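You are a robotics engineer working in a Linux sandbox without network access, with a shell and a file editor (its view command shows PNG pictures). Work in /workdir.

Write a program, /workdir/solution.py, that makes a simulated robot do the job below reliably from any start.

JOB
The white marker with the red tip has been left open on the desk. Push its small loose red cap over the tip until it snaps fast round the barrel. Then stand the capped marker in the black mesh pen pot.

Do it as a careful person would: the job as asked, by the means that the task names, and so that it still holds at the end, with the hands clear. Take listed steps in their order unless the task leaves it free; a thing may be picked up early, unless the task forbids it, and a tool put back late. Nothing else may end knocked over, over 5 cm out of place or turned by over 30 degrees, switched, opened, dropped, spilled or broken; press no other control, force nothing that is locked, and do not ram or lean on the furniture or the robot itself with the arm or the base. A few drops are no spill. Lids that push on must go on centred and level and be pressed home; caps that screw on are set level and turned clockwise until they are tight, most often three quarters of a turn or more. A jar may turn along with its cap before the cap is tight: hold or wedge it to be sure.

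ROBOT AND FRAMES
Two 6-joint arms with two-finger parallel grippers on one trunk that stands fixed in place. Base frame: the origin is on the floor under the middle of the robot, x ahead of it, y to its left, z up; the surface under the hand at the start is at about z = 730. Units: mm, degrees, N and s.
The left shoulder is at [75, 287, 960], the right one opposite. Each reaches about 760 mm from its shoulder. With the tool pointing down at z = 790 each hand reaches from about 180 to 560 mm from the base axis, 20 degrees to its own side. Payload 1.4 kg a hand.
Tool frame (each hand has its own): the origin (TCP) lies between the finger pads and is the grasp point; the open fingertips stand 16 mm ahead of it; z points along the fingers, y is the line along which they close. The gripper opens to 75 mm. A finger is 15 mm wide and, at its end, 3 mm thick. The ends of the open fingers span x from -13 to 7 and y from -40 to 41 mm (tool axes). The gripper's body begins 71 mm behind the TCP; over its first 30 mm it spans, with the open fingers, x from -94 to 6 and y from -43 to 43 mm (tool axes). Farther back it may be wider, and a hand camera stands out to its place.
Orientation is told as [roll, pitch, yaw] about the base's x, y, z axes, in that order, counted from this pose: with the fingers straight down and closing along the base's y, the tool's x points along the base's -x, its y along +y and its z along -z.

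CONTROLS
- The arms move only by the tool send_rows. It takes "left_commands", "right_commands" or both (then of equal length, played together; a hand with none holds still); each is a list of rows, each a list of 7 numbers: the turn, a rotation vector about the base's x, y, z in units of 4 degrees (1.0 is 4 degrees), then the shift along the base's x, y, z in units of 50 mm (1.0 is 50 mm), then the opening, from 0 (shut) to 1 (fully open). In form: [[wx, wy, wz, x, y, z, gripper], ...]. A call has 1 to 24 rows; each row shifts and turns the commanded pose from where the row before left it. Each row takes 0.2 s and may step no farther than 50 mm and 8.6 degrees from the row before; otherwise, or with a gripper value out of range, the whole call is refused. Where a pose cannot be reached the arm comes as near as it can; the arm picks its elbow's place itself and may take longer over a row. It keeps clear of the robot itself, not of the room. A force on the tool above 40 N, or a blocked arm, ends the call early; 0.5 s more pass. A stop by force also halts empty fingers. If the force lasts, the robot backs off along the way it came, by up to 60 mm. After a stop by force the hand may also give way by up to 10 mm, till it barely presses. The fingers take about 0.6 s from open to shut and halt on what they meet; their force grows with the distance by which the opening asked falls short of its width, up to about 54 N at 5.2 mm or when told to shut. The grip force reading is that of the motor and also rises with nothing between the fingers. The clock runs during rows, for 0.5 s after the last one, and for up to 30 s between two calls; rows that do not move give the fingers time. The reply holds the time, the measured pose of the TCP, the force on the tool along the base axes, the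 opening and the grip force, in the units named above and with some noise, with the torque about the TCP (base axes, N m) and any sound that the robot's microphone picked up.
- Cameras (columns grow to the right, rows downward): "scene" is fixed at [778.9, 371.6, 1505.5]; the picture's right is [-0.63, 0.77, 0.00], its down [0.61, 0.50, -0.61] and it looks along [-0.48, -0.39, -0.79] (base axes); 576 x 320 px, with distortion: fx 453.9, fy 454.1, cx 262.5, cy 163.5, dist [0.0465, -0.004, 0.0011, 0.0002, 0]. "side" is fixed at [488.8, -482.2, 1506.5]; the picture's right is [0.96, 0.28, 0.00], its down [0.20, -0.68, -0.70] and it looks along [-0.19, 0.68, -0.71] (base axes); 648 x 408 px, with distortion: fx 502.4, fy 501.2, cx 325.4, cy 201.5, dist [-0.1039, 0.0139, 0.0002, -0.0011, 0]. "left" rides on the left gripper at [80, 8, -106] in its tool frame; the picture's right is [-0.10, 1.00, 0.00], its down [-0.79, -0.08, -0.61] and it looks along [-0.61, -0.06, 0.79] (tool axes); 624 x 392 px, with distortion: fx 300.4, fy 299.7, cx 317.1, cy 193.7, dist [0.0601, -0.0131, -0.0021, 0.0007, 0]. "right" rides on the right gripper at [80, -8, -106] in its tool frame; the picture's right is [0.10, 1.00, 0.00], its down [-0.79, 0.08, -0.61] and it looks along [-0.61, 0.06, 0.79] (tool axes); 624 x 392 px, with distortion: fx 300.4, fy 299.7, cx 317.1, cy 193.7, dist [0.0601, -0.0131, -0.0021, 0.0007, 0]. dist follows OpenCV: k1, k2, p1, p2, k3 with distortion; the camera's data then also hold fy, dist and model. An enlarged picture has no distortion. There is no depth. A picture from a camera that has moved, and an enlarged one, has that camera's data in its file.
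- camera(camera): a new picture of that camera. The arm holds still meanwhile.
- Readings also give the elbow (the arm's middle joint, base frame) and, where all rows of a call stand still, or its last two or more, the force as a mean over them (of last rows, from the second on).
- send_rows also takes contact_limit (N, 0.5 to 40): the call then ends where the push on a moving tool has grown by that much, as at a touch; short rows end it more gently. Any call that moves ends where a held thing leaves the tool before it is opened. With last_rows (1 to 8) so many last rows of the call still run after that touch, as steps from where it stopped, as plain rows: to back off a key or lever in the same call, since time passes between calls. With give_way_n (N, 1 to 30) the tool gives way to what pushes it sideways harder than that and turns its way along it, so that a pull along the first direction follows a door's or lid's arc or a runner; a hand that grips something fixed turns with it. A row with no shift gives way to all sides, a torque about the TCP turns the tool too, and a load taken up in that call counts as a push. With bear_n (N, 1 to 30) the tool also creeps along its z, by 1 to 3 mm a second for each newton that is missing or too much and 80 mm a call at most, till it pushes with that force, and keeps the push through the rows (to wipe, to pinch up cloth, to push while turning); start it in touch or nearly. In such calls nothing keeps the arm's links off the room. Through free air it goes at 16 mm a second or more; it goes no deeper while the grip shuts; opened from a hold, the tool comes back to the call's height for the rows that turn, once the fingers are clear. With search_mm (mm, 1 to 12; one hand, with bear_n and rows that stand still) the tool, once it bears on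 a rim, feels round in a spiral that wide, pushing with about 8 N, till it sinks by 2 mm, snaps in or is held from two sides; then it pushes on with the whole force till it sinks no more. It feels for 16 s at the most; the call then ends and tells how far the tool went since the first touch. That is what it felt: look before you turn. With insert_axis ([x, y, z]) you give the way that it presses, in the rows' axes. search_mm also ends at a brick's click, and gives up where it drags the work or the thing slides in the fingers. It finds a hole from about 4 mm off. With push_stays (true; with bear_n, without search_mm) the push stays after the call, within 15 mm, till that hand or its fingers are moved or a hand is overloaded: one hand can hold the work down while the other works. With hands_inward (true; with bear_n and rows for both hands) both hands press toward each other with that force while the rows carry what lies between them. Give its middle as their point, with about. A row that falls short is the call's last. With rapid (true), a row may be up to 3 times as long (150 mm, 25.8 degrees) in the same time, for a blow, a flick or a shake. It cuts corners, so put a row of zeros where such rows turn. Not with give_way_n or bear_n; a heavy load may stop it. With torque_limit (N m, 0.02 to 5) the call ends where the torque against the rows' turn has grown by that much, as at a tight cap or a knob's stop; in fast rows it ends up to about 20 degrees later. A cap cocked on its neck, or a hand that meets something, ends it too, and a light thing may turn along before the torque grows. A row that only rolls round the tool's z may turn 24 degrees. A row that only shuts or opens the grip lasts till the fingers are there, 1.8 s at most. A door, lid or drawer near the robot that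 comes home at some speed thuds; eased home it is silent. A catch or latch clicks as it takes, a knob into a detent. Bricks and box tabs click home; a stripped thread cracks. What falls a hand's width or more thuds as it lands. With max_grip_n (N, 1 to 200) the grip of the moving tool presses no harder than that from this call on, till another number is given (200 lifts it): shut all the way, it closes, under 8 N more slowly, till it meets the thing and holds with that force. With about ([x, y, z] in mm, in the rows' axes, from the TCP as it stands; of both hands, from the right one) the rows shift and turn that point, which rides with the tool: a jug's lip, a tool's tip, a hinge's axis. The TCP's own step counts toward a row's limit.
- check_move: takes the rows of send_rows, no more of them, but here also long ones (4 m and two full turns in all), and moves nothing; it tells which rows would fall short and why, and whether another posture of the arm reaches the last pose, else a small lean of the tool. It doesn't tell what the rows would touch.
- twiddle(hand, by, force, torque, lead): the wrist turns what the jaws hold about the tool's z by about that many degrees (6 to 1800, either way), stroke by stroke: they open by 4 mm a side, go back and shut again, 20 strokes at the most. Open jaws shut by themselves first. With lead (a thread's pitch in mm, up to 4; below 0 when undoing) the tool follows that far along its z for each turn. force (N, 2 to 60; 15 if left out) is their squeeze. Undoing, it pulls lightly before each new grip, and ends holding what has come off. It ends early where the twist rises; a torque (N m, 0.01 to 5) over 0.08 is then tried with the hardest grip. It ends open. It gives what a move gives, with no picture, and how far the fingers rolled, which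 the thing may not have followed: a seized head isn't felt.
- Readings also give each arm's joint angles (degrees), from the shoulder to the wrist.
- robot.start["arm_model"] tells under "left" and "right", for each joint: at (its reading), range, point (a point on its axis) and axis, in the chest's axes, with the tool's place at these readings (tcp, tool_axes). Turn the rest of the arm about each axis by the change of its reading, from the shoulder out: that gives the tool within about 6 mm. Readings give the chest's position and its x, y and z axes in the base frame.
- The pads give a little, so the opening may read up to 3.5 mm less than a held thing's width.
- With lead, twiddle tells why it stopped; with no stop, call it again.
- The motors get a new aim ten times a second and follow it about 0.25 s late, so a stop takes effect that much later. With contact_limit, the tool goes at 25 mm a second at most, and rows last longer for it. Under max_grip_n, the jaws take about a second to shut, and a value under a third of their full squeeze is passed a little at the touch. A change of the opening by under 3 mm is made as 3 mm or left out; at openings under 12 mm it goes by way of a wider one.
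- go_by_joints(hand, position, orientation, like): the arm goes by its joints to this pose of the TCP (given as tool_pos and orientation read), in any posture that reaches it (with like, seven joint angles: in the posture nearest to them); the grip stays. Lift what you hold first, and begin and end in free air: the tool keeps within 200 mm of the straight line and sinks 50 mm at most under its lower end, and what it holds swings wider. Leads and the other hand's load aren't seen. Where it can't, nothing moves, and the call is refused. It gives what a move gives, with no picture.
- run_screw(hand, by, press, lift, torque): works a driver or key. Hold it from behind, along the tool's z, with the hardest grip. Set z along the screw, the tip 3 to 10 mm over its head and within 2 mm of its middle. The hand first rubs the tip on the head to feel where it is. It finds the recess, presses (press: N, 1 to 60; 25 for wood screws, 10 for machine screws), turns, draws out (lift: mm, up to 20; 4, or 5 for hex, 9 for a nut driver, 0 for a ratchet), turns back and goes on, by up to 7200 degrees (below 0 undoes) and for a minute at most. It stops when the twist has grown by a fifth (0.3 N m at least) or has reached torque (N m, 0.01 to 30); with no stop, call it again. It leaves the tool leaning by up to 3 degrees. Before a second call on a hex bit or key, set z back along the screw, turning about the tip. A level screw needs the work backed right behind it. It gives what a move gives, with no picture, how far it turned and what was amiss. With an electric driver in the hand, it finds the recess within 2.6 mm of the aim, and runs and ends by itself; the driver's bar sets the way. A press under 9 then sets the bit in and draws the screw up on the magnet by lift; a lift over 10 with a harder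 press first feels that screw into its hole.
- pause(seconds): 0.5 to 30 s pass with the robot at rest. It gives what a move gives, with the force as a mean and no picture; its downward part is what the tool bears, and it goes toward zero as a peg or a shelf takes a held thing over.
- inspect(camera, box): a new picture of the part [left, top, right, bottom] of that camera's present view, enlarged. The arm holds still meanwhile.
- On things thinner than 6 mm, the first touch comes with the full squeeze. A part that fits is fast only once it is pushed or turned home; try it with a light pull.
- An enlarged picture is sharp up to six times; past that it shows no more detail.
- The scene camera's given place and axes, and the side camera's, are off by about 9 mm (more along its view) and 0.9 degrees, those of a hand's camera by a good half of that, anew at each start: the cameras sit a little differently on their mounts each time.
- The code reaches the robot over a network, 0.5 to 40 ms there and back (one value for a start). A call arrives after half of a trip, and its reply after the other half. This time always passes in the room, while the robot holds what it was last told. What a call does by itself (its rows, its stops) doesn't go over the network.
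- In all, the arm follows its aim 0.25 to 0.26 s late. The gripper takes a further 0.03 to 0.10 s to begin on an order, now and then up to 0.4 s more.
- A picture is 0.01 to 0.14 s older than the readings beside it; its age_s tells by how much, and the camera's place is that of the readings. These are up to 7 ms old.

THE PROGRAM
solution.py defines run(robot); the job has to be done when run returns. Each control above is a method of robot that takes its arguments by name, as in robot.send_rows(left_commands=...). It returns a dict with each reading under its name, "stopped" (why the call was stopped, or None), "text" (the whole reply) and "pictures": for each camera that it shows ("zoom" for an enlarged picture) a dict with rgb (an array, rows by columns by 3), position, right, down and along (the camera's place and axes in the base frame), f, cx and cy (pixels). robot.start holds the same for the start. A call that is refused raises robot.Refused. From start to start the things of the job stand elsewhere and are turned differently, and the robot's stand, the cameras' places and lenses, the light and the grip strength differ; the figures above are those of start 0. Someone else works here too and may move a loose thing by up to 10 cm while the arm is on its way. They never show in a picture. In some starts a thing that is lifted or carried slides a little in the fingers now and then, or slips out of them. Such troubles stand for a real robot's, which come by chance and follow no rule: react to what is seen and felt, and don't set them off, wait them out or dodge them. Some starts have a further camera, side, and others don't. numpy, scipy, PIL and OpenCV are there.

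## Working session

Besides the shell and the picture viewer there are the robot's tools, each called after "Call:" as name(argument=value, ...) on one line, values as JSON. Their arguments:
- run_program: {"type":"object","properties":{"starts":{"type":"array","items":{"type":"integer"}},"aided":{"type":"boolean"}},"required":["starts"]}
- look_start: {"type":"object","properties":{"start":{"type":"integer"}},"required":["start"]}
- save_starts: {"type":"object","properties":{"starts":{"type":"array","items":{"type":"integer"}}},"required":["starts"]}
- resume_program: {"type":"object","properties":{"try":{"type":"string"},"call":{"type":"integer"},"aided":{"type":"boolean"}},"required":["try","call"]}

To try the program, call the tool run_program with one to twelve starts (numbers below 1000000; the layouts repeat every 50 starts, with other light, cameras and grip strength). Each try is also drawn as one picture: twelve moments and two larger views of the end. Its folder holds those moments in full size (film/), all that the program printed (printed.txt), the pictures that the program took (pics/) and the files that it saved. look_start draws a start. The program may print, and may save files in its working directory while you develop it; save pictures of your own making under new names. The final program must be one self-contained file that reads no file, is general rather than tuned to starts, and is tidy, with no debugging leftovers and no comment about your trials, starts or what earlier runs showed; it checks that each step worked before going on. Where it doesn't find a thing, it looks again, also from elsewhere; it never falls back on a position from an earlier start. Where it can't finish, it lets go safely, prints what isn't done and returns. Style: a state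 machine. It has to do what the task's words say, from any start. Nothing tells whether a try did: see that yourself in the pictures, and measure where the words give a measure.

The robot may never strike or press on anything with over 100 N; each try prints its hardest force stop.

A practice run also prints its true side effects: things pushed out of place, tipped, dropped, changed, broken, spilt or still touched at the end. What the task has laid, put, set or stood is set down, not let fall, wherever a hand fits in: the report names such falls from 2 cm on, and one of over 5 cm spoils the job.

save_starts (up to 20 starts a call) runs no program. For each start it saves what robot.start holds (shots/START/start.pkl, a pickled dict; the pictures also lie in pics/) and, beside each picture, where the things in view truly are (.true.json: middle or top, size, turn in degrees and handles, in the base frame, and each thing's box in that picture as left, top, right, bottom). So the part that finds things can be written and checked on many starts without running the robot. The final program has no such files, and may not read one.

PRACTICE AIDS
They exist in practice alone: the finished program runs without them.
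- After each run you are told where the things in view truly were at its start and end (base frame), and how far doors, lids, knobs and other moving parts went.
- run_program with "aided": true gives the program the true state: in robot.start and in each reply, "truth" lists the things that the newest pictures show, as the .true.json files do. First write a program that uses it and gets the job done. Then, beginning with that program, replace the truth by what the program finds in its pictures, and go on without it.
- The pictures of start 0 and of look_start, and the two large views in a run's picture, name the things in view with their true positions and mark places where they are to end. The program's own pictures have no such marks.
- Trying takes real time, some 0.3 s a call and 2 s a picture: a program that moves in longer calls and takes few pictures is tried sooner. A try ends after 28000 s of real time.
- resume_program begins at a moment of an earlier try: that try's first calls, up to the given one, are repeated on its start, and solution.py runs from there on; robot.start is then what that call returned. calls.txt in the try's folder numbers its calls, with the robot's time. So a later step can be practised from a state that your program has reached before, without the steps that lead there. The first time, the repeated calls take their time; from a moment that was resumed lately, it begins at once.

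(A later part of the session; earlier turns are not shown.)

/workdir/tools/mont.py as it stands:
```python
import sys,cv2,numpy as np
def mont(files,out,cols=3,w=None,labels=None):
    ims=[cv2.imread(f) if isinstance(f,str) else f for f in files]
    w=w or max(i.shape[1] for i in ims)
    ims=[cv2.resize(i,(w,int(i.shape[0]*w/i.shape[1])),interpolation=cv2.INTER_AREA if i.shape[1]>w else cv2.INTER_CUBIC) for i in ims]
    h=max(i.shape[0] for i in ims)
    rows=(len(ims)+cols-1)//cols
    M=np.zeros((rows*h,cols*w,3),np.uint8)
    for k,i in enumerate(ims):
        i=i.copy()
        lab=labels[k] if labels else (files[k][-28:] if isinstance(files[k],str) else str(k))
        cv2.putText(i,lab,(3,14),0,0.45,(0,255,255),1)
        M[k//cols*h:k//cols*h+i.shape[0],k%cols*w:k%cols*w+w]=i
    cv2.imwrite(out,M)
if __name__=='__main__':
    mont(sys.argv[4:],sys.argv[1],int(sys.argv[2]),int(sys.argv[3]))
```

Call:
run_program(starts=[51,62,67,60,61,63,64,65,66,68], aided=true)

```text
start 51: the program ran to its end; ended at 180 s after 152 calls; force stops 0; side effects: none; picture: runs/032_start51/film.png
truly, at the start (base frame, mm): marker middle [316.0, -21.0, 739.0], turned -90.0 degrees; pen pot middle [478.0, 136.0, 779.0], turned 18.0 degrees; marker cap middle [400.0, -182.0, 750.0], turned -90.0 degrees; dial middle [500.0, -120.0, 778.0], turned to 0.0 degrees (shut 0.0, open 355.0); ink pad lid middle [310.0, 240.0, 742.0], turned to -0.0 degrees (shut 0.0, open 170.0); ink pad middle [314.0, 240.0, 735.0], turned -90.0 degrees; kitchen timer middle [500.0, -120.0, 747.0], turned -90.0 degrees; headphones middle [350.0, -420.0, 767.0], turned -70.0 degrees; pencil middle [530.0, -300.0, 734.0], turned -80.0 degrees; eraser middle [510.0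, -380.0, 736.0], turned -65.0 degrees
truly, at the end (base frame, mm): marker middle [475.0, 129.0, 797.0], turned 70.0 degrees; pen pot middle [478.0, 136.0, 779.0], turned 18.0 degrees; marker cap middle [476.0, 127.0, 849.0], turned -70.0 degrees; ink pad lid middle [310.0, 240.0, 742.0], turned to -0.0 degrees (shut 0.0, open 170.0); ink pad middle [314.0, 240.0, 735.0], turned -90.0 degrees; dial middle [500.0, -120.0, 778.0], turned to 0.0 degrees (shut 0.0, open 355.0); kitchen timer middle [500.0, -120.0, 747.0], turned -90.0 degrees; desk bell middle [290.0, 460.0, 761.0], turned -90.0 degrees; headphones middle [350.0, -420.0, 767.0], turned -70.0 degrees; rubber stamp middle [700.0, 180.0, 769.0], turned 0.0 degrees
truly, parts that move: dial turns from 0 (shut) to 355 (open) degrees: 0 at the start, 0 to 0 on the way, 0 at the end; ink pad lid turns from 0 (shut) to 170 (open) degrees: -0 at the start, -0 to -0 on the way, -0 at the end; hole punch lever turns from 0 (shut) to 16 (open) degrees: -0 at the start, -0 to -0 on the way, -0 at the end; stapler arm turns from 0 (shut) to 9 (open) degrees: -0 at the start, -0 to -0 on the way, -0 at the end
Done: the capped marker stands in the pot.

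start 62: the program ran to its end; ended at 188 s after 165 calls; force stops 0; side effects: none; picture: runs/032_start62/film.png
truly, at the start (base frame, mm): marker middle [317.0, 29.0, 739.0], turned -90.0 degrees; pen pot middle [459.0, 156.0, 779.0], turned -8.0 degrees; marker cap middle [400.0, -132.0, 750.0], turned -90.0 degrees; ink pad lid middle [310.0, 290.0, 742.0], turned to -0.0 degrees (shut 0.0, open 170.0); dial middle [500.0, -70.0, 778.0], turned to 0.0 degrees (shut 0.0, open 355.0); ink pad middle [314.0, 290.0, 735.0], turned -90.0 degrees; kitchen timer middle [500.0, -70.0, 747.0], turned -90.0 degrees; headphones middle [350.0, -370.0, 767.0], turned -70.0 degrees; pencil middle [530.0, -250.0, 734.0], turned -80.0 degrees
truly, at the end (base frame, mm): marker middle [453.0, 150.0, 797.0], turned -38.0 degrees; pen pot middle [459.0, 156.0, 779.0], turned -8.0 degrees; marker cap middle [452.0, 150.0, 849.0], turned -173.0 degrees; ink pad lid middle [310.0, 290.0, 742.0], turned to -0.0 degrees (shut 0.0, open 170.0); ink pad middle [314.0, 290.0, 735.0], turned -90.0 degrees; dial middle [500.0, -70.0, 778.0], turned to 0.0 degrees (shut 0.0, open 355.0); kitchen timer middle [500.0, -70.0, 747.0], turned -90.0 degrees; headphones middle [350.0, -370.0, 767.0], turned -70.0 degrees; pencil middle [530.0, -250.0, 734.0], turned -80.0 degrees; eraser middle [510.0, -330.0, 736.0], turned -65.0 degrees; desk bell middle [290.0, 510.0, 761.0], turned -90.0 degrees
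truly, parts that move: ink pad lid turns from 0 (shut) to 170 (open) degrees: -0 at the start, -0 to -0 on the way, -0 at the end; dial turns from 0 (shut) to 355 (open) degrees: 0 at the start, 0 to 0 on the way, 0 at the end; hole punch lever turns from 0 (shut) to 16 (open) degrees: -0 at the start, -0 to -0 on the way, -0 at the end; stapler arm turns from 0 (shut) to 9 (open) degrees: -0 at the start, -0 to -0 on the way, -0 at the end
Done: the capped marker stands in the pot.

start 67: the program ran to its end; ended at 167 s after 142 calls; force stops 0; side effects: none; picture: runs/032_start67/film.png
truly, at the start (base frame, mm): marker middle [367.0, 29.0, 739.0], turned -90.0 degrees; pen pot middle [467.0, 107.0, 779.0], turned 17.0 degrees; marker cap middle [450.0, -132.0, 750.0], turned -90.0 degrees; ink pad lid middle [360.0, 290.0, 742.0], turned to -0.0 degrees (shut 0.0, open 170.0); headphones middle [400.0, -370.0, 767.0], turned -70.0 degrees; ink pad middle [364.0, 290.0, 735.0], turned -90.0 degrees; dial middle [550.0, -70.0, 778.0], turned to 0.0 degrees (shut 0.0, open 355.0); kitchen timer middle [550.0, -70.0, 747.0], turned -90.0 degrees; pencil middle [580.0, -250.0, 734.0], turned -80.0 degrees; eraser middle [560.0, -330.0, 736.0], turned -65.0 degrees
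truly, at the end (base frame, mm): marker middle [471.0, 108.0, 797.0], turned -91.0 degrees; pen pot middle [468.0, 109.0, 779.0], turned 16.0 degrees; marker cap middle [471.0, 107.0, 849.0], turned -71.0 degrees; headphones middle [400.0, -370.0, 767.0], turned -70.0 degrees; ink pad lid middle [360.0, 290.0, 742.0], turned to -0.0 degrees (shut 0.0, open 170.0); ink pad middle [364.0, 290.0, 735.0], turned -90.0 degrees; dial middle [550.0, -70.0, 778.0], turned to 0.0 degrees (shut 0.0, open 355.0); eraser middle [560.0, -330.0, 736.0], turned -65.0 degrees; pencil middle [580.0, -250.0, 734.0], turned -80.0 degrees; kitchen timer middle [550.0, -70.0, 747.0], turned -90.0 degrees; loan card middle [350.0, -550.0, 730.0], turned -90.0 degrees; loan card middle [500.0, -550.0, 730.0], turned -90.0 degrees; calculator middle [670.0, -400.0, 740.0], turned -98.0 degrees
truly, parts that move: ink pad lid turns from 0 (shut) to 170 (open) degrees: -0 at the start, -0 to -0 on the way, -0 at the end; dial turns from 0 (shut) to 355 (open) degrees: 0 at the start, 0 to 0 on the way, 0 at the end; hole punch lever turns from 0 (shut) to 16 (open) degrees: -0 at the start, -0 to -0 on the way, -0 at the end; stapler arm turns from 0 (shut) to 9 (open) degrees: -0 at the start, -0 to -0 on the way, -0 at the end
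Done: the capped marker stands in the pot.

start 60: the program ran to its end; ended at 179 s after 153 calls; force stops 0; side effects: none; picture: runs/032_start60/film.png
truly, at the start (base frame, mm): marker middle [366.0, -21.0, 739.0], turned -90.0 degrees; pen pot middle [458.0, 180.0, 779.0], turned -88.0 degrees; marker cap middle [450.0, -182.0, 750.0], turned -90.0 degrees; ink pad lid middle [360.0, 240.0, 742.0], turned to -0.0 degrees (shut 0.0, open 170.0); ink pad middle [364.0, 240.0, 735.0], turned -90.0 degrees; dial middle [550.0, -120.0, 778.0], turned to 0.0 degrees (shut 0.0, open 355.0); kitchen timer middle [550.0, -120.0, 747.0], turned -90.0 degrees; headphones middle [400.0, -420.0, 767.0], turned -70.0 degrees
truly, at the end (base frame, mm): marker middle [444.0, 103.0, 797.0], turned 58.0 degrees; pen pot middle [440.0, 121.0, 779.0], turned -92.0 degrees; marker cap middle [444.0, 102.0, 849.0], turned -78.0 degrees; ink pad lid middle [360.0, 240.0, 742.0], turned to -0.0 degrees (shut 0.0, open 170.0); dial middle [550.0, -120.0, 778.0], turned to 0.0 degrees (shut 0.0, open 355.0); ink pad middle [364.0, 240.0, 735.0], turned -90.0 degrees; kitchen timer middle [550.0, -120.0, 747.0], turned -90.0 degrees; pencil middle [580.0, -300.0, 734.0], turned -80.0 degrees; headphones middle [400.0, -420.0, 767.0], turned -70.0 degrees; eraser middle [560.0, -380.0, 736.0], turned -65.0 degrees; desk bell middle [340.0, 460.0, 761.0], turned -90.0 degrees; stapler arm middle [761.0, -60.0, 771.0], turned to -0.0 degrees (shut 0.0, open 9.0); hole punch lever middle [780.0, -241.0, 788.0], turned to -0.0 degrees (shut 0.0, open 16.0)
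truly, parts that move: ink pad lid turns from 0 (shut) to 170 (open) degrees: -0 at the start, -0 to -0 on the way, -0 at the end; dial turns from 0 (shut) to 355 (open) degrees: 0 at the start, 0 to 0 on the way, 0 at the end; hole punch lever turns from 0 (shut) to 16 (open) degrees: -0 at the start, -0 to -0 on the way, -0 at the end; stapler arm turns from 0 (shut) to 9 (open) degrees: -0 at the start, -0 to -0 on the way, -0 at the end
Done: the capped marker stands in the pot.

start 61: the program ran to its end; ended at 195 s after 178 calls; force stops 0; side effects: none; picture: runs/032_start61/film.png
truly, at the start (base frame, mm): marker middle [417.0, 29.0, 739.0], turned -90.0 degrees; pen pot middle [645.0, 58.0, 779.0], turned 46.0 degrees; marker cap middle [500.0, -132.0, 750.0], turned -90.0 degrees; headphones middle [450.0, -370.0, 767.0], turned -70.0 degrees; ink pad lid middle [410.0, 290.0, 742.0], turned to -0.0 degrees (shut 0.0, open 170.0); ink pad middle [414.0, 290.0, 735.0], turned -90.0 degrees; dial middle [600.0, -70.0, 778.0], turned to 0.0 degrees (shut 0.0, open 355.0); kitchen timer middle [600.0, -70.0, 747.0], turned -90.0 degrees; pencil middle [630.0, -250.0, 734.0], turned -80.0 degrees
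truly, at the end (base frame, mm): marker middle [638.0, 49.0, 797.0], turned 77.0 degrees; pen pot middle [645.0, 58.0, 779.0], turned 46.0 degrees; marker cap middle [639.0, 48.0, 849.0], turned -68.0 degrees; dial middle [600.0, -70.0, 778.0], turned to 0.0 degrees (shut 0.0, open 355.0); kitchen timer middle [600.0, -70.0, 747.0], turned -90.0 degrees; headphones middle [450.0, -370.0, 767.0], turned -70.0 degrees; pencil middle [630.0, -250.0, 734.0], turned -80.0 degrees; eraser middle [610.0, -330.0, 736.0], turned -65.0 degrees; ink pad lid middle [410.0, 290.0, 742.0], turned to -0.0 degrees (shut 0.0, open 170.0); ink pad middle [414.0, 290.0, 735.0], turned -90.0 degrees; stapler arm middle [811.0, -10.0, 771.0], turned to -0.0 degrees (shut 0.0, open 9.0); hole punch lever middle [830.0, -191.0, 788.0], turned to -0.0 degrees (shut 0.0, open 16.0); stapler middle [810.0, -10.0, 746.0], turned -10.0 degrees; calculator middle [720.0, -400.0, 740.0], turned -98.0 degrees
truly, parts that move: ink pad lid turns from 0 (shut) to 170 (open) degrees: -0 at the start, -0 to -0 on the way, -0 at the end; dial turns from 0 (shut) to 355 (open) degrees: 0 at the start, 0 to 0 on the way, 0 at the end; hole punch lever turns from 0 (shut) to 16 (open) degrees: -0 at the start, -0 to -0 on the way, -0 at the end; stapler arm turns from 0 (shut) to 9 (open) degrees: -0 at the start, -0 to -0 on the way, -0 at the end
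Done: the capped marker stands in the pot.

start 63: the program ran to its end; ended at 172 s after 142 calls; force stops 0; side effects: none; picture: runs/032_start63/film.png
truly, at the start (base frame, mm): marker middle [316.0, -21.0, 739.0], turned -90.0 degrees; pen pot middle [640.0, 47.0, 779.0], turned 34.0 degrees; marker cap middle [400.0, -182.0, 750.0], turned -90.0 degrees; ink pad lid middle [310.0, 240.0, 742.0], turned to -0.0 degrees (shut 0.0, open 170.0); ink pad middle [314.0, 240.0, 735.0], turned -90.0 degrees; dial middle [500.0, -120.0, 778.0], turned to 0.0 degrees (shut 0.0, open 355.0); kitchen timer middle [500.0, -120.0, 747.0], turned -90.0 degrees; headphones middle [350.0, -420.0, 767.0], turned -70.0 degrees; pencil middle [530.0, -300.0, 734.0], turned -80.0 degrees; eraser middle [510.0, -380.0, 736.0], turned -65.0 degrees
truly, at the end (base frame, mm): marker middle [640.0, 48.0, 797.0], turned 78.0 degrees; pen pot middle [640.0, 47.0, 779.0], turned 34.0 degrees; dial middle [500.0, -120.0, 778.0], turned to 0.0 degrees (shut 0.0, open 355.0); kitchen timer middle [500.0, -120.0, 747.0], turned -90.0 degrees; marker cap middle [640.0, 47.0, 849.0], turned -66.0 degrees; pencil middle [530.0, -300.0, 734.0], turned -80.0 degrees; stapler arm middle [711.0, -60.0, 771.0], turned to -0.0 degrees (shut 0.0, open 9.0); hole punch lever middle [730.0, -241.0, 788.0], turned to -0.0 degrees (shut 0.0, open 16.0); stapler middle [710.0, -60.0, 746.0], turned -10.0 degrees; eraser middle [510.0, -380.0, 736.0], turned -65.0 degrees; ink pad lid middle [310.0, 240.0, 742.0], turned to -0.0 degrees (shut 0.0, open 170.0); ink pad middle [314.0, 240.0, 735.0], turned -90.0 degrees; hole punch middle [740.0, -240.0, 749.0], turned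 -85.0 degrees; rubber stamp middle [700.0, 180.0, 769.0], turned 0.0 degrees; headphones middle [350.0, -420.0, 767.0], turned -70.0 degrees; calculator middle [620.0, -450.0, 740.0], turned -98.0 degrees
truly, parts that move: ink pad lid turns from 0 (shut) to 170 (open) degrees: -0 at the start, -0 to -0 on the way, -0 at the end; dial turns from 0 (shut) to 355 (open) degrees: 0 at the start, 0 to 0 on the way, 0 at the end; hole punch lever turns from 0 (shut) to 16 (open) degrees: -0 at the start, -0 to -0 on the way, -0 at the end; stapler arm turns from 0 (shut) to 9 (open) degrees: -0 at the start, -0 to -0 on the way, -0 at the end
Done: the capped marker stands in the pot.

start 64: the program ran to its end; ended at 192 s after 160 calls; force stops 0; side effects: none; picture: runs/032_start64/film.png
truly, at the start (base frame, mm): marker middle [366.0, -21.0, 739.0], turned -90.0 degrees; pen pot middle [465.0, 176.0, 779.0], turned 29.0 degrees; ink pad lid middle [360.0, 240.0, 742.0], turned to -0.0 degrees (shut 0.0, open 170.0); ink pad middle [364.0, 240.0, 735.0], turned -90.0 degrees; marker cap middle [450.0, -182.0, 750.0], turned -90.0 degrees; dial middle [550.0, -120.0, 778.0], turned to 0.0 degrees (shut 0.0, open 355.0); kitchen timer middle [550.0, -120.0, 747.0], turned -90.0 degrees; headphones middle [400.0, -420.0, 767.0], turned -70.0 degrees
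truly, at the end (base frame, mm): marker middle [482.0, 164.0, 797.0], turned 30.0 degrees; pen pot middle [465.0, 176.0, 779.0], turned 29.0 degrees; marker cap middle [483.0, 164.0, 849.0], turned 34.0 degrees; ink pad lid middle [360.0, 240.0, 742.0], turned to -0.0 degrees (shut 0.0, open 170.0); ink pad middle [364.0, 240.0, 735.0], turned -90.0 degrees; dial middle [550.0, -120.0, 778.0], turned to 0.0 degrees (shut 0.0, open 355.0); headphones middle [400.0, -420.0, 767.0], turned -70.0 degrees; kitchen timer middle [550.0, -120.0, 747.0], turned -90.0 degrees; pencil middle [580.0, -300.0, 734.0], turned -80.0 degrees; eraser middle [560.0, -380.0, 736.0], turned -65.0 degrees; desk bell middle [340.0, 460.0, 761.0], turned -90.0 degrees; calculator middle [670.0, -450.0, 740.0], turned -98.0 degrees; hole punch lever middle [780.0, -241.0, 788.0], turned to -0.0 degrees (shut 0.0, open 16.0); loan card middle [500.0, -600.0, 730.0], turned -90.0 degrees
truly, parts that move: ink pad lid turns from 0 (shut) to 170 (open) degrees: -0 at the start, -0 to -0 on the way, -0 at the end; dial turns from 0 (shut) to 355 (open) degrees: 0 at the start, 0 to 0 on the way, 0 at the end; hole punch lever turns from 0 (shut) to 16 (open) degrees: -0 at the start, -0 to -0 on the way, -0 at the end; stapler arm turns from 0 (shut) to 9 (open) degrees: -0 at the start, -0 to -0 on the way, -0 at the end
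Done: the capped marker stands in the pot.

start 65: the program ran to its end; ended at 179 s after 151 calls; force stops 0; side effects: none; picture: runs/032_start65/film.png
truly, at the start (base frame, mm): marker middle [367.0, 29.0, 739.0], turned -90.0 degrees; pen pot middle [594.0, 191.0, 779.0], turned -137.0 degrees; ink pad lid middle [360.0, 290.0, 742.0], turned to -0.0 degrees (shut 0.0, open 170.0); ink pad middle [364.0, 290.0, 735.0], turned -90.0 degrees; marker cap middle [450.0, -132.0, 750.0], turned -90.0 degrees; dial middle [550.0, -70.0, 778.0], turned to 0.0 degrees (shut 0.0, open 355.0); kitchen timer middle [550.0, -70.0, 747.0], turned -90.0 degrees; headphones middle [400.0, -370.0, 767.0], turned -70.0 degrees; desk bell middle [340.0, 510.0, 761.0], turned -90.0 degrees
truly, at the end (base frame, mm): marker middle [589.0, 186.0, 797.0], turned 83.0 degrees; pen pot middle [594.0, 191.0, 779.0], turned -137.0 degrees; marker cap middle [590.0, 185.0, 849.0], turned -69.0 degrees; dial middle [550.0, -70.0, 778.0], turned to 0.0 degrees (shut 0.0, open 355.0); ink pad lid middle [360.0, 290.0, 742.0], turned to -0.0 degrees (shut 0.0, open 170.0); ink pad middle [364.0, 290.0, 735.0], turned -90.0 degrees; kitchen timer middle [550.0, -70.0, 747.0], turned -90.0 degrees; rubber stamp middle [750.0, 230.0, 769.0], turned 0.0 degrees; stapler arm middle [761.0, -10.0, 771.0], turned to -0.0 degrees (shut 0.0, open 9.0); headphones middle [400.0, -370.0, 767.0], turned -70.0 degrees; pencil middle [580.0, -250.0, 734.0], turned -80.0 degrees; stapler middle [760.0, -10.0, 746.0], turned -10.0 degrees
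truly, parts that move: ink pad lid turns from 0 (shut) to 170 (open) degrees: -0 at the start, -0 to -0 on the way, -0 at the end; dial turns from 0 (shut) to 355 (open) degrees: 0 at the start, 0 to 0 on the way, 0 at the end; hole punch lever turns from 0 (shut) to 16 (open) degrees: -0 at the start, -0 to -0 on the way, -0 at the end; stapler arm turns from 0 (shut) to 9 (open) degrees: -0 at the start, -0 to -0 on the way, -0 at the end
Done: the capped marker stands in the pot.

start 66: the program ran to its end; ended at 188 s after 155 calls; force stops 0; side effects: none; picture: runs/032_start66/film.png
truly, at the start (base frame, mm): marker middle [317.0, 29.0, 739.0], turned -90.0 degrees; pen pot middle [562.0, 169.0, 779.0], turned -101.0 degrees; marker cap middle [400.0, -132.0, 750.0], turned -90.0 degrees; ink pad lid middle [310.0, 290.0, 742.0], turned to -0.0 degrees (shut 0.0, open 170.0); dial middle [500.0, -70.0, 778.0], turned to 0.0 degrees (shut 0.0, open 355.0); ink pad middle [314.0, 290.0, 735.0], turned -90.0 degrees; kitchen timer middle [500.0, -70.0, 747.0], turned -90.0 degrees; headphones middle [350.0, -370.0, 767.0], turned -70.0 degrees; pencil middle [530.0, -250.0, 734.0], turned -80.0 degrees
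truly, at the end (base frame, mm): marker middle [565.0, 168.0, 797.0], turned -129.0 degrees; pen pot middle [562.0, 169.0, 779.0], turned -101.0 degrees; marker cap middle [565.0, 167.0, 849.0], turned -104.0 degrees; dial middle [500.0, -70.0, 778.0], turned to 0.0 degrees (shut 0.0, open 355.0); kitchen timer middle [500.0, -70.0, 747.0], turned -90.0 degrees; ink pad lid middle [310.0, 290.0, 742.0], turned to -0.0 degrees (shut 0.0, open 170.0); ink pad middle [314.0, 290.0, 735.0], turned -90.0 degrees; stapler arm middle [711.0, -10.0, 771.0], turned to -0.0 degrees (shut 0.0, open 9.0); rubber stamp middle [700.0, 230.0, 769.0], turned 0.0 degrees; stapler middle [710.0, -10.0, 746.0], turned -10.0 degrees; headphones middle [350.0, -370.0, 767.0], turned -70.0 degrees; pencil middle [530.0, -250.0, 734.0], turned -80.0 degrees
truly, parts that move: ink pad lid turns from 0 (shut) to 170 (open) degrees: -0 at the start, -0 to -0 on the way, -0 at the end; dial turns from 0 (shut) to 355 (open) degrees: 0 at the start, 0 to 0 on the way, 0 at the end; hole punch lever turns from 0 (shut) to 16 (open) degrees: -0 at the start, -0 to -0 on the way, -0 at the end; stapler arm turns from 0 (shut) to 9 (open) degrees: -0 at the start, -0 to -0 on the way, -0 at the end
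Done: the capped marker stands in the pot.

start 68: the program ran to its end; ended at 167 s after 132 calls; force stops 0; side effects: none; picture: runs/032_start68/film.png
truly, at the start (base frame, mm): marker middle [366.0, 29.0, 739.0], turned -90.0 degrees; pen pot middle [622.0, 42.0, 779.0], turned -167.0 degrees; ink pad lid middle [360.0, 290.0, 742.0], turned to -0.0 degrees (shut 0.0, open 170.0); ink pad middle [364.0, 290.0, 735.0], turned -90.0 degrees; marker cap middle [450.0, -132.0, 750.0], turned -90.0 degrees; dial middle [550.0, -70.0, 778.0], turned to 0.0 degrees (shut 0.0, open 355.0); headphones middle [400.0, -370.0, 767.0], turned -70.0 degrees; kitchen timer middle [550.0, -70.0, 747.0], turned -90.0 degrees
truly, at the end (base frame, mm): marker middle [624.0, 35.0, 797.0], turned 38.0 degrees; pen pot middle [622.0, 42.0, 779.0], turned -167.0 degrees; dial middle [550.0, -70.0, 778.0], turned to 0.0 degrees (shut 0.0, open 355.0); marker cap middle [624.0, 34.0, 849.0], turned -101.0 degrees; kitchen timer middle [550.0, -70.0, 747.0], turned -90.0 degrees; pencil middle [580.0, -250.0, 734.0], turned -80.0 degrees; eraser middle [560.0, -330.0, 736.0], turned -65.0 degrees; hole punch lever middle [780.0, -191.0, 788.0], turned to -0.0 degrees (shut 0.0, open 16.0); headphones middle [400.0, -370.0, 767.0], turned -70.0 degrees; stapler arm middle [761.0, -10.0, 771.0], turned to -0.0 degrees (shut 0.0, open 9.0); hole punch middle [790.0, -190.0, 749.0], turned -85.0 degrees; ink pad lid middle [360.0, 290.0, 742.0], turned to -0.0 degrees (shut 0.0, open 170.0); stapler middle [760.0, -10.0, 746.0], turned -10.0 degrees; ink pad middle [364.0, 290.0, 735.0], turned -90.0 degrees; calculator middle [670.0, -400.0, 740.0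], turned -98.0 degrees; rubber stamp middle [750.0, 230.0, 769.0], turned 0.0 degrees
truly, parts that move: ink pad lid turns from 0 (shut) to 170 (open) degrees: -0 at the start, -0 to -0 on the way, -0 at the end; dial turns from 0 (shut) to 355 (open) degrees: 0 at the start, 0 to 0 on the way, 0 at the end; hole punch lever turns from 0 (shut) to 16 (open) degrees: -0 at the start, -0 to -0 on the way, -0 at the end; stapler arm turns from 0 (shut) to 9 (open) degrees: -0 at the start, -0 to -0 on the way, -0 at the end
Done: the capped marker stands in the pot.
```

```bash
cd /workdir && python3 tools/rep.py 10; cut -c1-220 runs/032_start67/log.txt; grep -n "pot\|==" runs/032_start60/log.txt | cut -c1-200
```

```text
032_start51 | Done | sight [0.92, 0.92] joint [0.93, 0.93, 0.92] snap 13.0 pot 0.86 0.87 0.88 0.82 [[0, -9, 135], [-1, -6, 19]] over 1.0/-5 | left 0.93 [  2.  -7. 116.] 1
032_start60 | Done | sight [0.9, 0.91] joint [0.0, 0.9, 0.83, 0.82] snap 13.0 pot 0.7 0.86 0.6 0.79 [[-5, -13, 137], [8, -12, 19]] over 0.93/7 | left 0.92 [ 10. -20. 114.] 7
032_start61 | Done | sight [0.86, 0.87] joint [0.89, 0.88, 0.87] snap 10.0 pot 0.86 0.85 0.82 0.75 [[-6, -10, 131], [-7, -8, 19]] over 0.94/-3 | left 0.88 [ -0.  -9. 115.] 3
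     turn_round STOP stopped in row 6 (left hand): the held thing left the tool; the commanded pose is now the measured one
     turn_round TEXT ['heard: thud']
     turn_round SETBACK the capped marker slipped out of the fingers
032_start62 | Done | sight [0.91, 0.93] joint [0.9, 0.92] snap 13.0 pot 0.81 0.83 0.84 0.8 [[2, -8, 136], [2, -6, 19]] over 0.94/-4 | left 0.96 [ -5.  -6. 119.] 7
     take_capped STOP stopped in row 7 (left hand): the held thing left the tool; the commanded pose is now the measured one
     take_capped SETBACK the capped marker slipped out of the fingers
     take_capped SHORT 23 [-10.   7. -20.] [ 62.4  43.5  75.7  66.5  94.8 -56.8]
     carry_to_pot TEXT ["right hand out of reach, approached as far as the arm can: row 15 (row 15: the arm would meet the robot's body; short by 5.0 mm and 2.0 degrees)"]
     carry_to_pot SHORT 27 [22. 14. -6.] [ 37.9 -43.8 139.4  48.2  81.9   8.7]
032_start63 | Done | sight [0.87, 0.89] joint [0.86, 0.92] snap 10.0 pot 0.89 0.85 0.87 0.8 [[-13, 2, 128], [-3, -2, 128], [-4, -1, 19]] over 0.99/12 1.0/-1 | left 0.97 [  2.   1. 118.] 2
032_start64 | Done | sight [0.0, 0.9] joint [0.86, 0.83] snap 10.0 pot 0.88 0.86 0.87 0.81 [[-4, -7, 124], [18, -14, 19]] over 0.72/5 | left 0.92 [ 20. -12. 117.] 3
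     take_marker SETBACK the marker is no longer where it was seen
032_start65 | Done | sight [0.87, 0.91] joint [0.94, 0.83, 0.84] snap 10.0 pot 0.88 0.92 0.89 0.8 [[4, -14, 127], [-3, -8, 127], [-1, -6, 19]] over 0.87/-11 0.89/0 | left 0.98 [ -2.  -4. 117.] 4
032_start66 | Done | sight [0.88, 0.89] joint [0.93, 0.95] snap 13.0 pot 0.8 0.92 0.88 0.81 [[-2, 0, 137], [1, 0, 19]] over 1.0/1 | left 0.93 [  8.  -0. 116.] 2
     line_up STOP stopped in row 12 (left hand): the held thing left the tool; the commanded pose is now the measured one
     line_up TEXT ['heard: thud']
     line_up SETBACK the marker slipped out of the fingers
032_start67 | Done | sight [0.0, 0.82] joint [0.94, 0.93] snap 10.0 pot 0.76 0.87 0.9 0.83 [[-5, -1, 127], [3, -4, 19]] over 0.93/5 | left 0.89 [  8.  -2. 115.] 3
     take_marker SETBACK the marker is no longer where it was seen
032_start68 | Done | sight [0.91, 0.93] joint [0.94, 0.91] snap 10.0 pot 0.89 0.88 0.71 0.75 [[-4, -7, 130], [2, -8, 19]] over 1.0/2 | left 0.92 [  5.  -7. 117.] 2
== survey 0.0
calib left [-7.6 -3.4  8.5] 0.98
calib right [-5.1 -5.3 -1.9] 0.98
recognise marker [313.  22. 744.] ['0.94/0.78', '0.47/0.02', '0.25/0.02', '0.41/0.00'] [-1.    0.03  0.01]
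recognise cap [ 440. -137.  744.] ['1.00/0.00', '0.39/0.00', '0.12/0.00', '0.12/0.00'] [0.04 0.   1.  ]
hollow 0.85 0.0
pot left 0.86 [462. 102. 730.] 0.76 [463.  98. 732.] [-0.01  0.03  1.  ]
== choose 0.0
== take_cap 0.0
grip 1.0 (array([-0.03, -1.  ,  0.  ]), 20)
sight cap 1.0 0.0 moved [4.1 4.3 5.8] 0.7 in tool [ 14.8  -5.8 152.9] [-0.33 -0.01 -0.94]
sight cap 1.0 0.0 moved [0.6 0.4 0.1] 0.3 in tool [23.3 -1.2 88.3] [-0.34 -0.01 -0.94]
sight cap 0.99 0.0 moved [ 2.4 -1.   1.4] 0.5 in tool [15.6 -5.3 42.7] [-0.33  0.01 -0.94]
sight cap 0.97 0.0 moved [ 1.1 -1.7  0.1] 0.5 in tool [11.9 -1.8 32. ] [-0.33  0.   -0.94]
gap 17.1 54.9 miss [-0.8 -0.3  0.6] 0.1 F [-2.45 -0.06  0.98]
held cap 0.74 0.0 moved [-0.3 -0.  -0.3] 0.2 in tool [ 7.7 -0.  27.3] [-0.34 -0.   -0.94]
== choose 23.1
== take_marker 23.1
grip 0.29 (array([-1.  ,  0.03,  0.01]), 15)
sight marker 0.99 0.57 moved [ 6.4 -8.8  1.7] 3.2 in tool [ -5.2  -5.3 138. ] [ 0.97 -0.05 -0.24]
sight marker 0.96 0.48 moved [0.1 3.6 2.1] 1.1 in tool [ 8.2  1.8 68. ] [ 0.96 -0.01 -0.27]
sight marker 0.0 0.0 moved [ 0.  -0.5  0.1] 0.0 in tool [14.9 -0.2 27.5] [ 0.97 -0.   -0.26]
SETBACK the marker is no longer where it was seen
== recover 32.6
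== choose 36.4
== take_marker 36.4
recognise marker [270. 137. 744.] ['0.88/0.60', '0.42/0.01', '0.38/0.00', '0.41/0.06'] [-0.83  0.55  0.02]
grip 0.84 (array([-0.83,  0.55,  0.02]), 10)
sight marker 1.0 0.56 moved [-12.2 -12.3  -1.5] 2.2 in tool [  7.2 -14.3 139.9] [ 0.98 -0.03 -0.19]
sight marker 0.99 0.63 moved [-2.8  1.5  2. ] 0.5 in tool [16.4  0.9 69.4] [ 0.98 -0.01 -0.18]
sight marker 0.98 0.61 moved [-0.4  1.4  0.5] 0.3 in tool [16.   1.  28.1] [ 0.99 -0.   -0.17]
sight marker 0.99 0.59 moved [0.5 1.2 0.2] 0.3 in tool [13.1  1.4 13.8] [ 0.99 -0.   -0.17]
gap 17.1 55.2 miss [ 0.9  1.1 -0.1] 0.2 F [-0.8  -0.37  2.04]
held marker 0.98 0.46 moved [-0.  -0.5 -0.8] 0.9 in tool [15.4 -0.3  7.5] [ 0.98 -0.01 -0.18]
== choose 49.9
== line_up 49.9
meeting 0.79 [408.   9. 880.] (array([-0.22, -0.84,  0.5 ]), array([ 25.,  37.,  84.,  56.,  71., 100.]), array([ 27.,  17., 137., -34.,  68.,  67.]), 33)
held marker 0.94 0.42 moved [ 0.4  0.3 -0.4] 0.3 in tool [15.8 -0.1  7.2] [ 0.98 -0.01 -0.18]
held cap 1.0 0.0 moved [-0.2  0.1  0.6] 0.1 in tool [ 7.5  0.1 27.9] [-0.34 -0.   -0.94]
sight marker 0.92 0.68 moved [-3.9  1.7 -9.9] 3.3 in tool [ 36.   -7.8 103.9] [-0.33 -0.05 -0.94]
bring 42 [ 0.8  0.4 40.8] [ 0.9 -0.2  1.5] [ 4.2 -2.9  4.2]
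  single [ 0.2  2.  41.1] 0.8 0.95 1.0 own 0.93 [15.9 -0.1  7.2]
joint [-3.6  1.7 44.4] 0.6 [0.94]
bring 36 [-0.2  0.  34.4] [-1.  -1.2 -2.3] [ 3.6 -1.4  4.1]
  single [ 0.5  1.  33.9] 0.8 0.97 1.0 own 0.87 [16. -0.  7.]
joint [-0.5  0.9 34.4] 0.3 [0.93]
== slide_on 73.6
bring 31 [ 0.3  0.4 31. ] [-2.6 -1.7  1.2] [ 2.  -1.4  2.8]
bring 25 [ 1.2  0.3 25. ] [-3.  -1.7 -0.5] [ 2.7 -1.1  1.9]
bring 18 [ 0.2 -0.6 17.8] [-2.4 -0.8  5.5] [ 3.  -1.4  2.6]
bring 10 [ 0.6  1.1 10.7] [-2.1 -1.1  0.8] [ 3.6 -0.8  2.9]
bring 0 [1.1 1.2 1.8] [-3.  -3.3  2.5] [ 2.6 -0.3  3.4]
== press_home 79.3
ramp 7.0 [ 1.1  1.3 -2.6] moved [[-0.7, 0.2, 1.8], [-0.7, 0.6, -2.5]] [0.3, 0.4] F [-6.9, 8.9] 
TEXT ['heard: snap']
ramp 10.0 [ 1.   1.5 -5. ] moved [[-0.6, -0.1, 3.1], [-0.6, 0.5, -3.6]] [0.5, 0.4] F [-8.9, 11.2] snap
ramp 0.0 [2.4 1.7 0.5] moved [[-0.7, 0.1, -1.4], [0.7, 0.6, -2.8]] [0.3, 0.3] F [0.2, 1.1] snap
ramp -3.0 [3.7 1.1 4. ] moved [[-0.3, 0.6, -4.0], [2.4, 0.3, -2.1]] [0.7, 0.2] F [3.2, -1.6] snap
ramp 0.0 [2.6 1.4 0.3] moved [[-0.8, 0.1, -1.5], [0.8, 0.3, -3.1]] [0.5, 0.3] F [-0.0, 1.0] snap
== let_go_cap 87.2
== choose 89.8
== turn_round 89.8
held capped marker 0.92 0.04 moved [-0.3  0.   1.5] 1.5 in tool [15.6 -0.   8. ] [ 0.99 -0.   -0.16]
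laying 0.72
laid [ 0.5 -1.8  4. ] [0.6 0.3 4.2]
== choose 105.3
== take_capped 105.3
grip 0.66 (array([ 0.65,  0.76, -0.  ]), -20)
sight capped marker 0.91 0.71 moved [-10.9   2.6 -14.7] 0.5 in tool [-29.   -8.3 151.1] [-0.94 -0.02 -0.34]
sight capped marker 0.97 0.63 moved [ 0.9  3.1 10.3] 1.5 in tool [10.  -7.3 71.1] [-0.93  0.   -0.37]
sight capped marker 1.0 0.6 moved [1.7 2.3 0.2] 0.1 in tool [19.1 -0.5 39.5] [-0.94  0.01 -0.35]
sight capped marker 0.82 0.12 moved [-0.4 -0.4 -0.9] 2.4 in tool [19.8 -0.4 24. ] [-0.93  0.01 -0.38]
gap 18.3 55.3 miss [0.4 0.1 1.1] 1.1 F [ 1.08 -5.67  0.01]
== choose 130.7
== carry_to_pot 130.7
held capped marker 1.0 0.48 moved [ 0.9  0.4 -1.1] 1.1 in tool [25.   0.3 18.1] [-0.94  0.   -0.33]
pot right 0.95 [465. 110. 730.] 0.87 [461. 113. 731.] [ 0.03 -0.04  1.  ]
pot left 1.0 [465. 105. 730.] 0.9 [464.  99. 731.] [-0.01  0.04  1.  ]
held capped marker 0.99 0.0 moved [ 0.1 -0.  -0. ] 0.5 in tool [25.1  0.4 18. ] [-0.94 -0.   -0.33]
standing [ 26.  21. 146. -59.  90.   0.] [0. 0. 1.]
still 0.84 0.87 [ 0.3  0.6 -0.6]
over 0.93 5 4.5 [-4.8  1.3  0. ]
TRUE [('marker', [463.0, 108.0, 906.0], 3), ('pen pot', [468.0, 109.0, 779.0], 0), ('marker cap', [465.0, 105.0, 957.0], 3)]
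== lower 148.7
low [-0.8 -0.1  9.6] [1.2 0.4 1.8]
low [-0.7 -0.2  7. ] [0.7 0.2 1.3]
low [ 0.7 -0.5  6.5] [-0.4 -1.   4. ]
TRUE [('marker', [471.0, 105.0, 798.0], 2), ('pen pot', [468.0, 109.0, 779.0], 0), ('marker cap', [472.0, 102.0, 849.0], 2)]
== check_pot 160.9
pot left 0.85 [465. 100. 730.] 0.83 [464.  97. 732.] [-0.01  0.04  1.  ]
in pot left 0.89 [  8.  -2. 115.] 3
1:== survey 0.0
7:pot side 0.76 [460. 180. 730.] 0.7 [458. 183. 728.] [ 0.   -0.04  1.  ]
8:== choose 0.0
9:== take_cap 0.0
19:== choose 33.1
20:== take_marker 33.1
28:== choose 49.5
29:== line_up 49.5
46:== slide_on 76.8
52:== press_home 86.2
60:== let_go_cap 95.6
61:== choose 98.2
62:== turn_round 98.2
66:== choose 113.2
67:== take_capped 113.2
74:== choose 138.6
75:== carry_to_pot 138.6
77:pot right 0.79 [442.  95. 766.] 0.86 [451. 135. 749.] [-0.02 -0.06  1.  ]
78:pot left 0.62 [452. 115. 730.] 0.6 [449. 118. 736.] [-0.05 -0.05  1.  ]
83:TRUE [('marker', [435.0, 108.0, 916.0], 7), ('pen pot', [440.0, 121.0, 779.0], 0), ('marker cap', [439.0, 111.0, 968.0], 7)]
84:== lower 158.4
91:TRUE [('marker', [448.0, 109.0, 798.0], 6), ('pen pot', [440.0, 121.0, 779.0], 0), ('marker cap', [451.0, 111.0, 849.0], 6)]
92:== check_pot 173.2
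93:pot left 0.74 [450. 112. 730.] 0.79 [448. 118. 736.] [-0.05 -0.05  1.  ]
94:in pot left 0.92 [ 10. -20. 114.] 7
```

```bash
cd /workdir && python3 tools/mont.py viz/m.png 3 520 $(ls runs/032_start60/v*_pot.jpg runs/032_start60/v*_over.jpg runs/032_start64/v*_over.jpg | tail -6)
```

```text
(no output)
```

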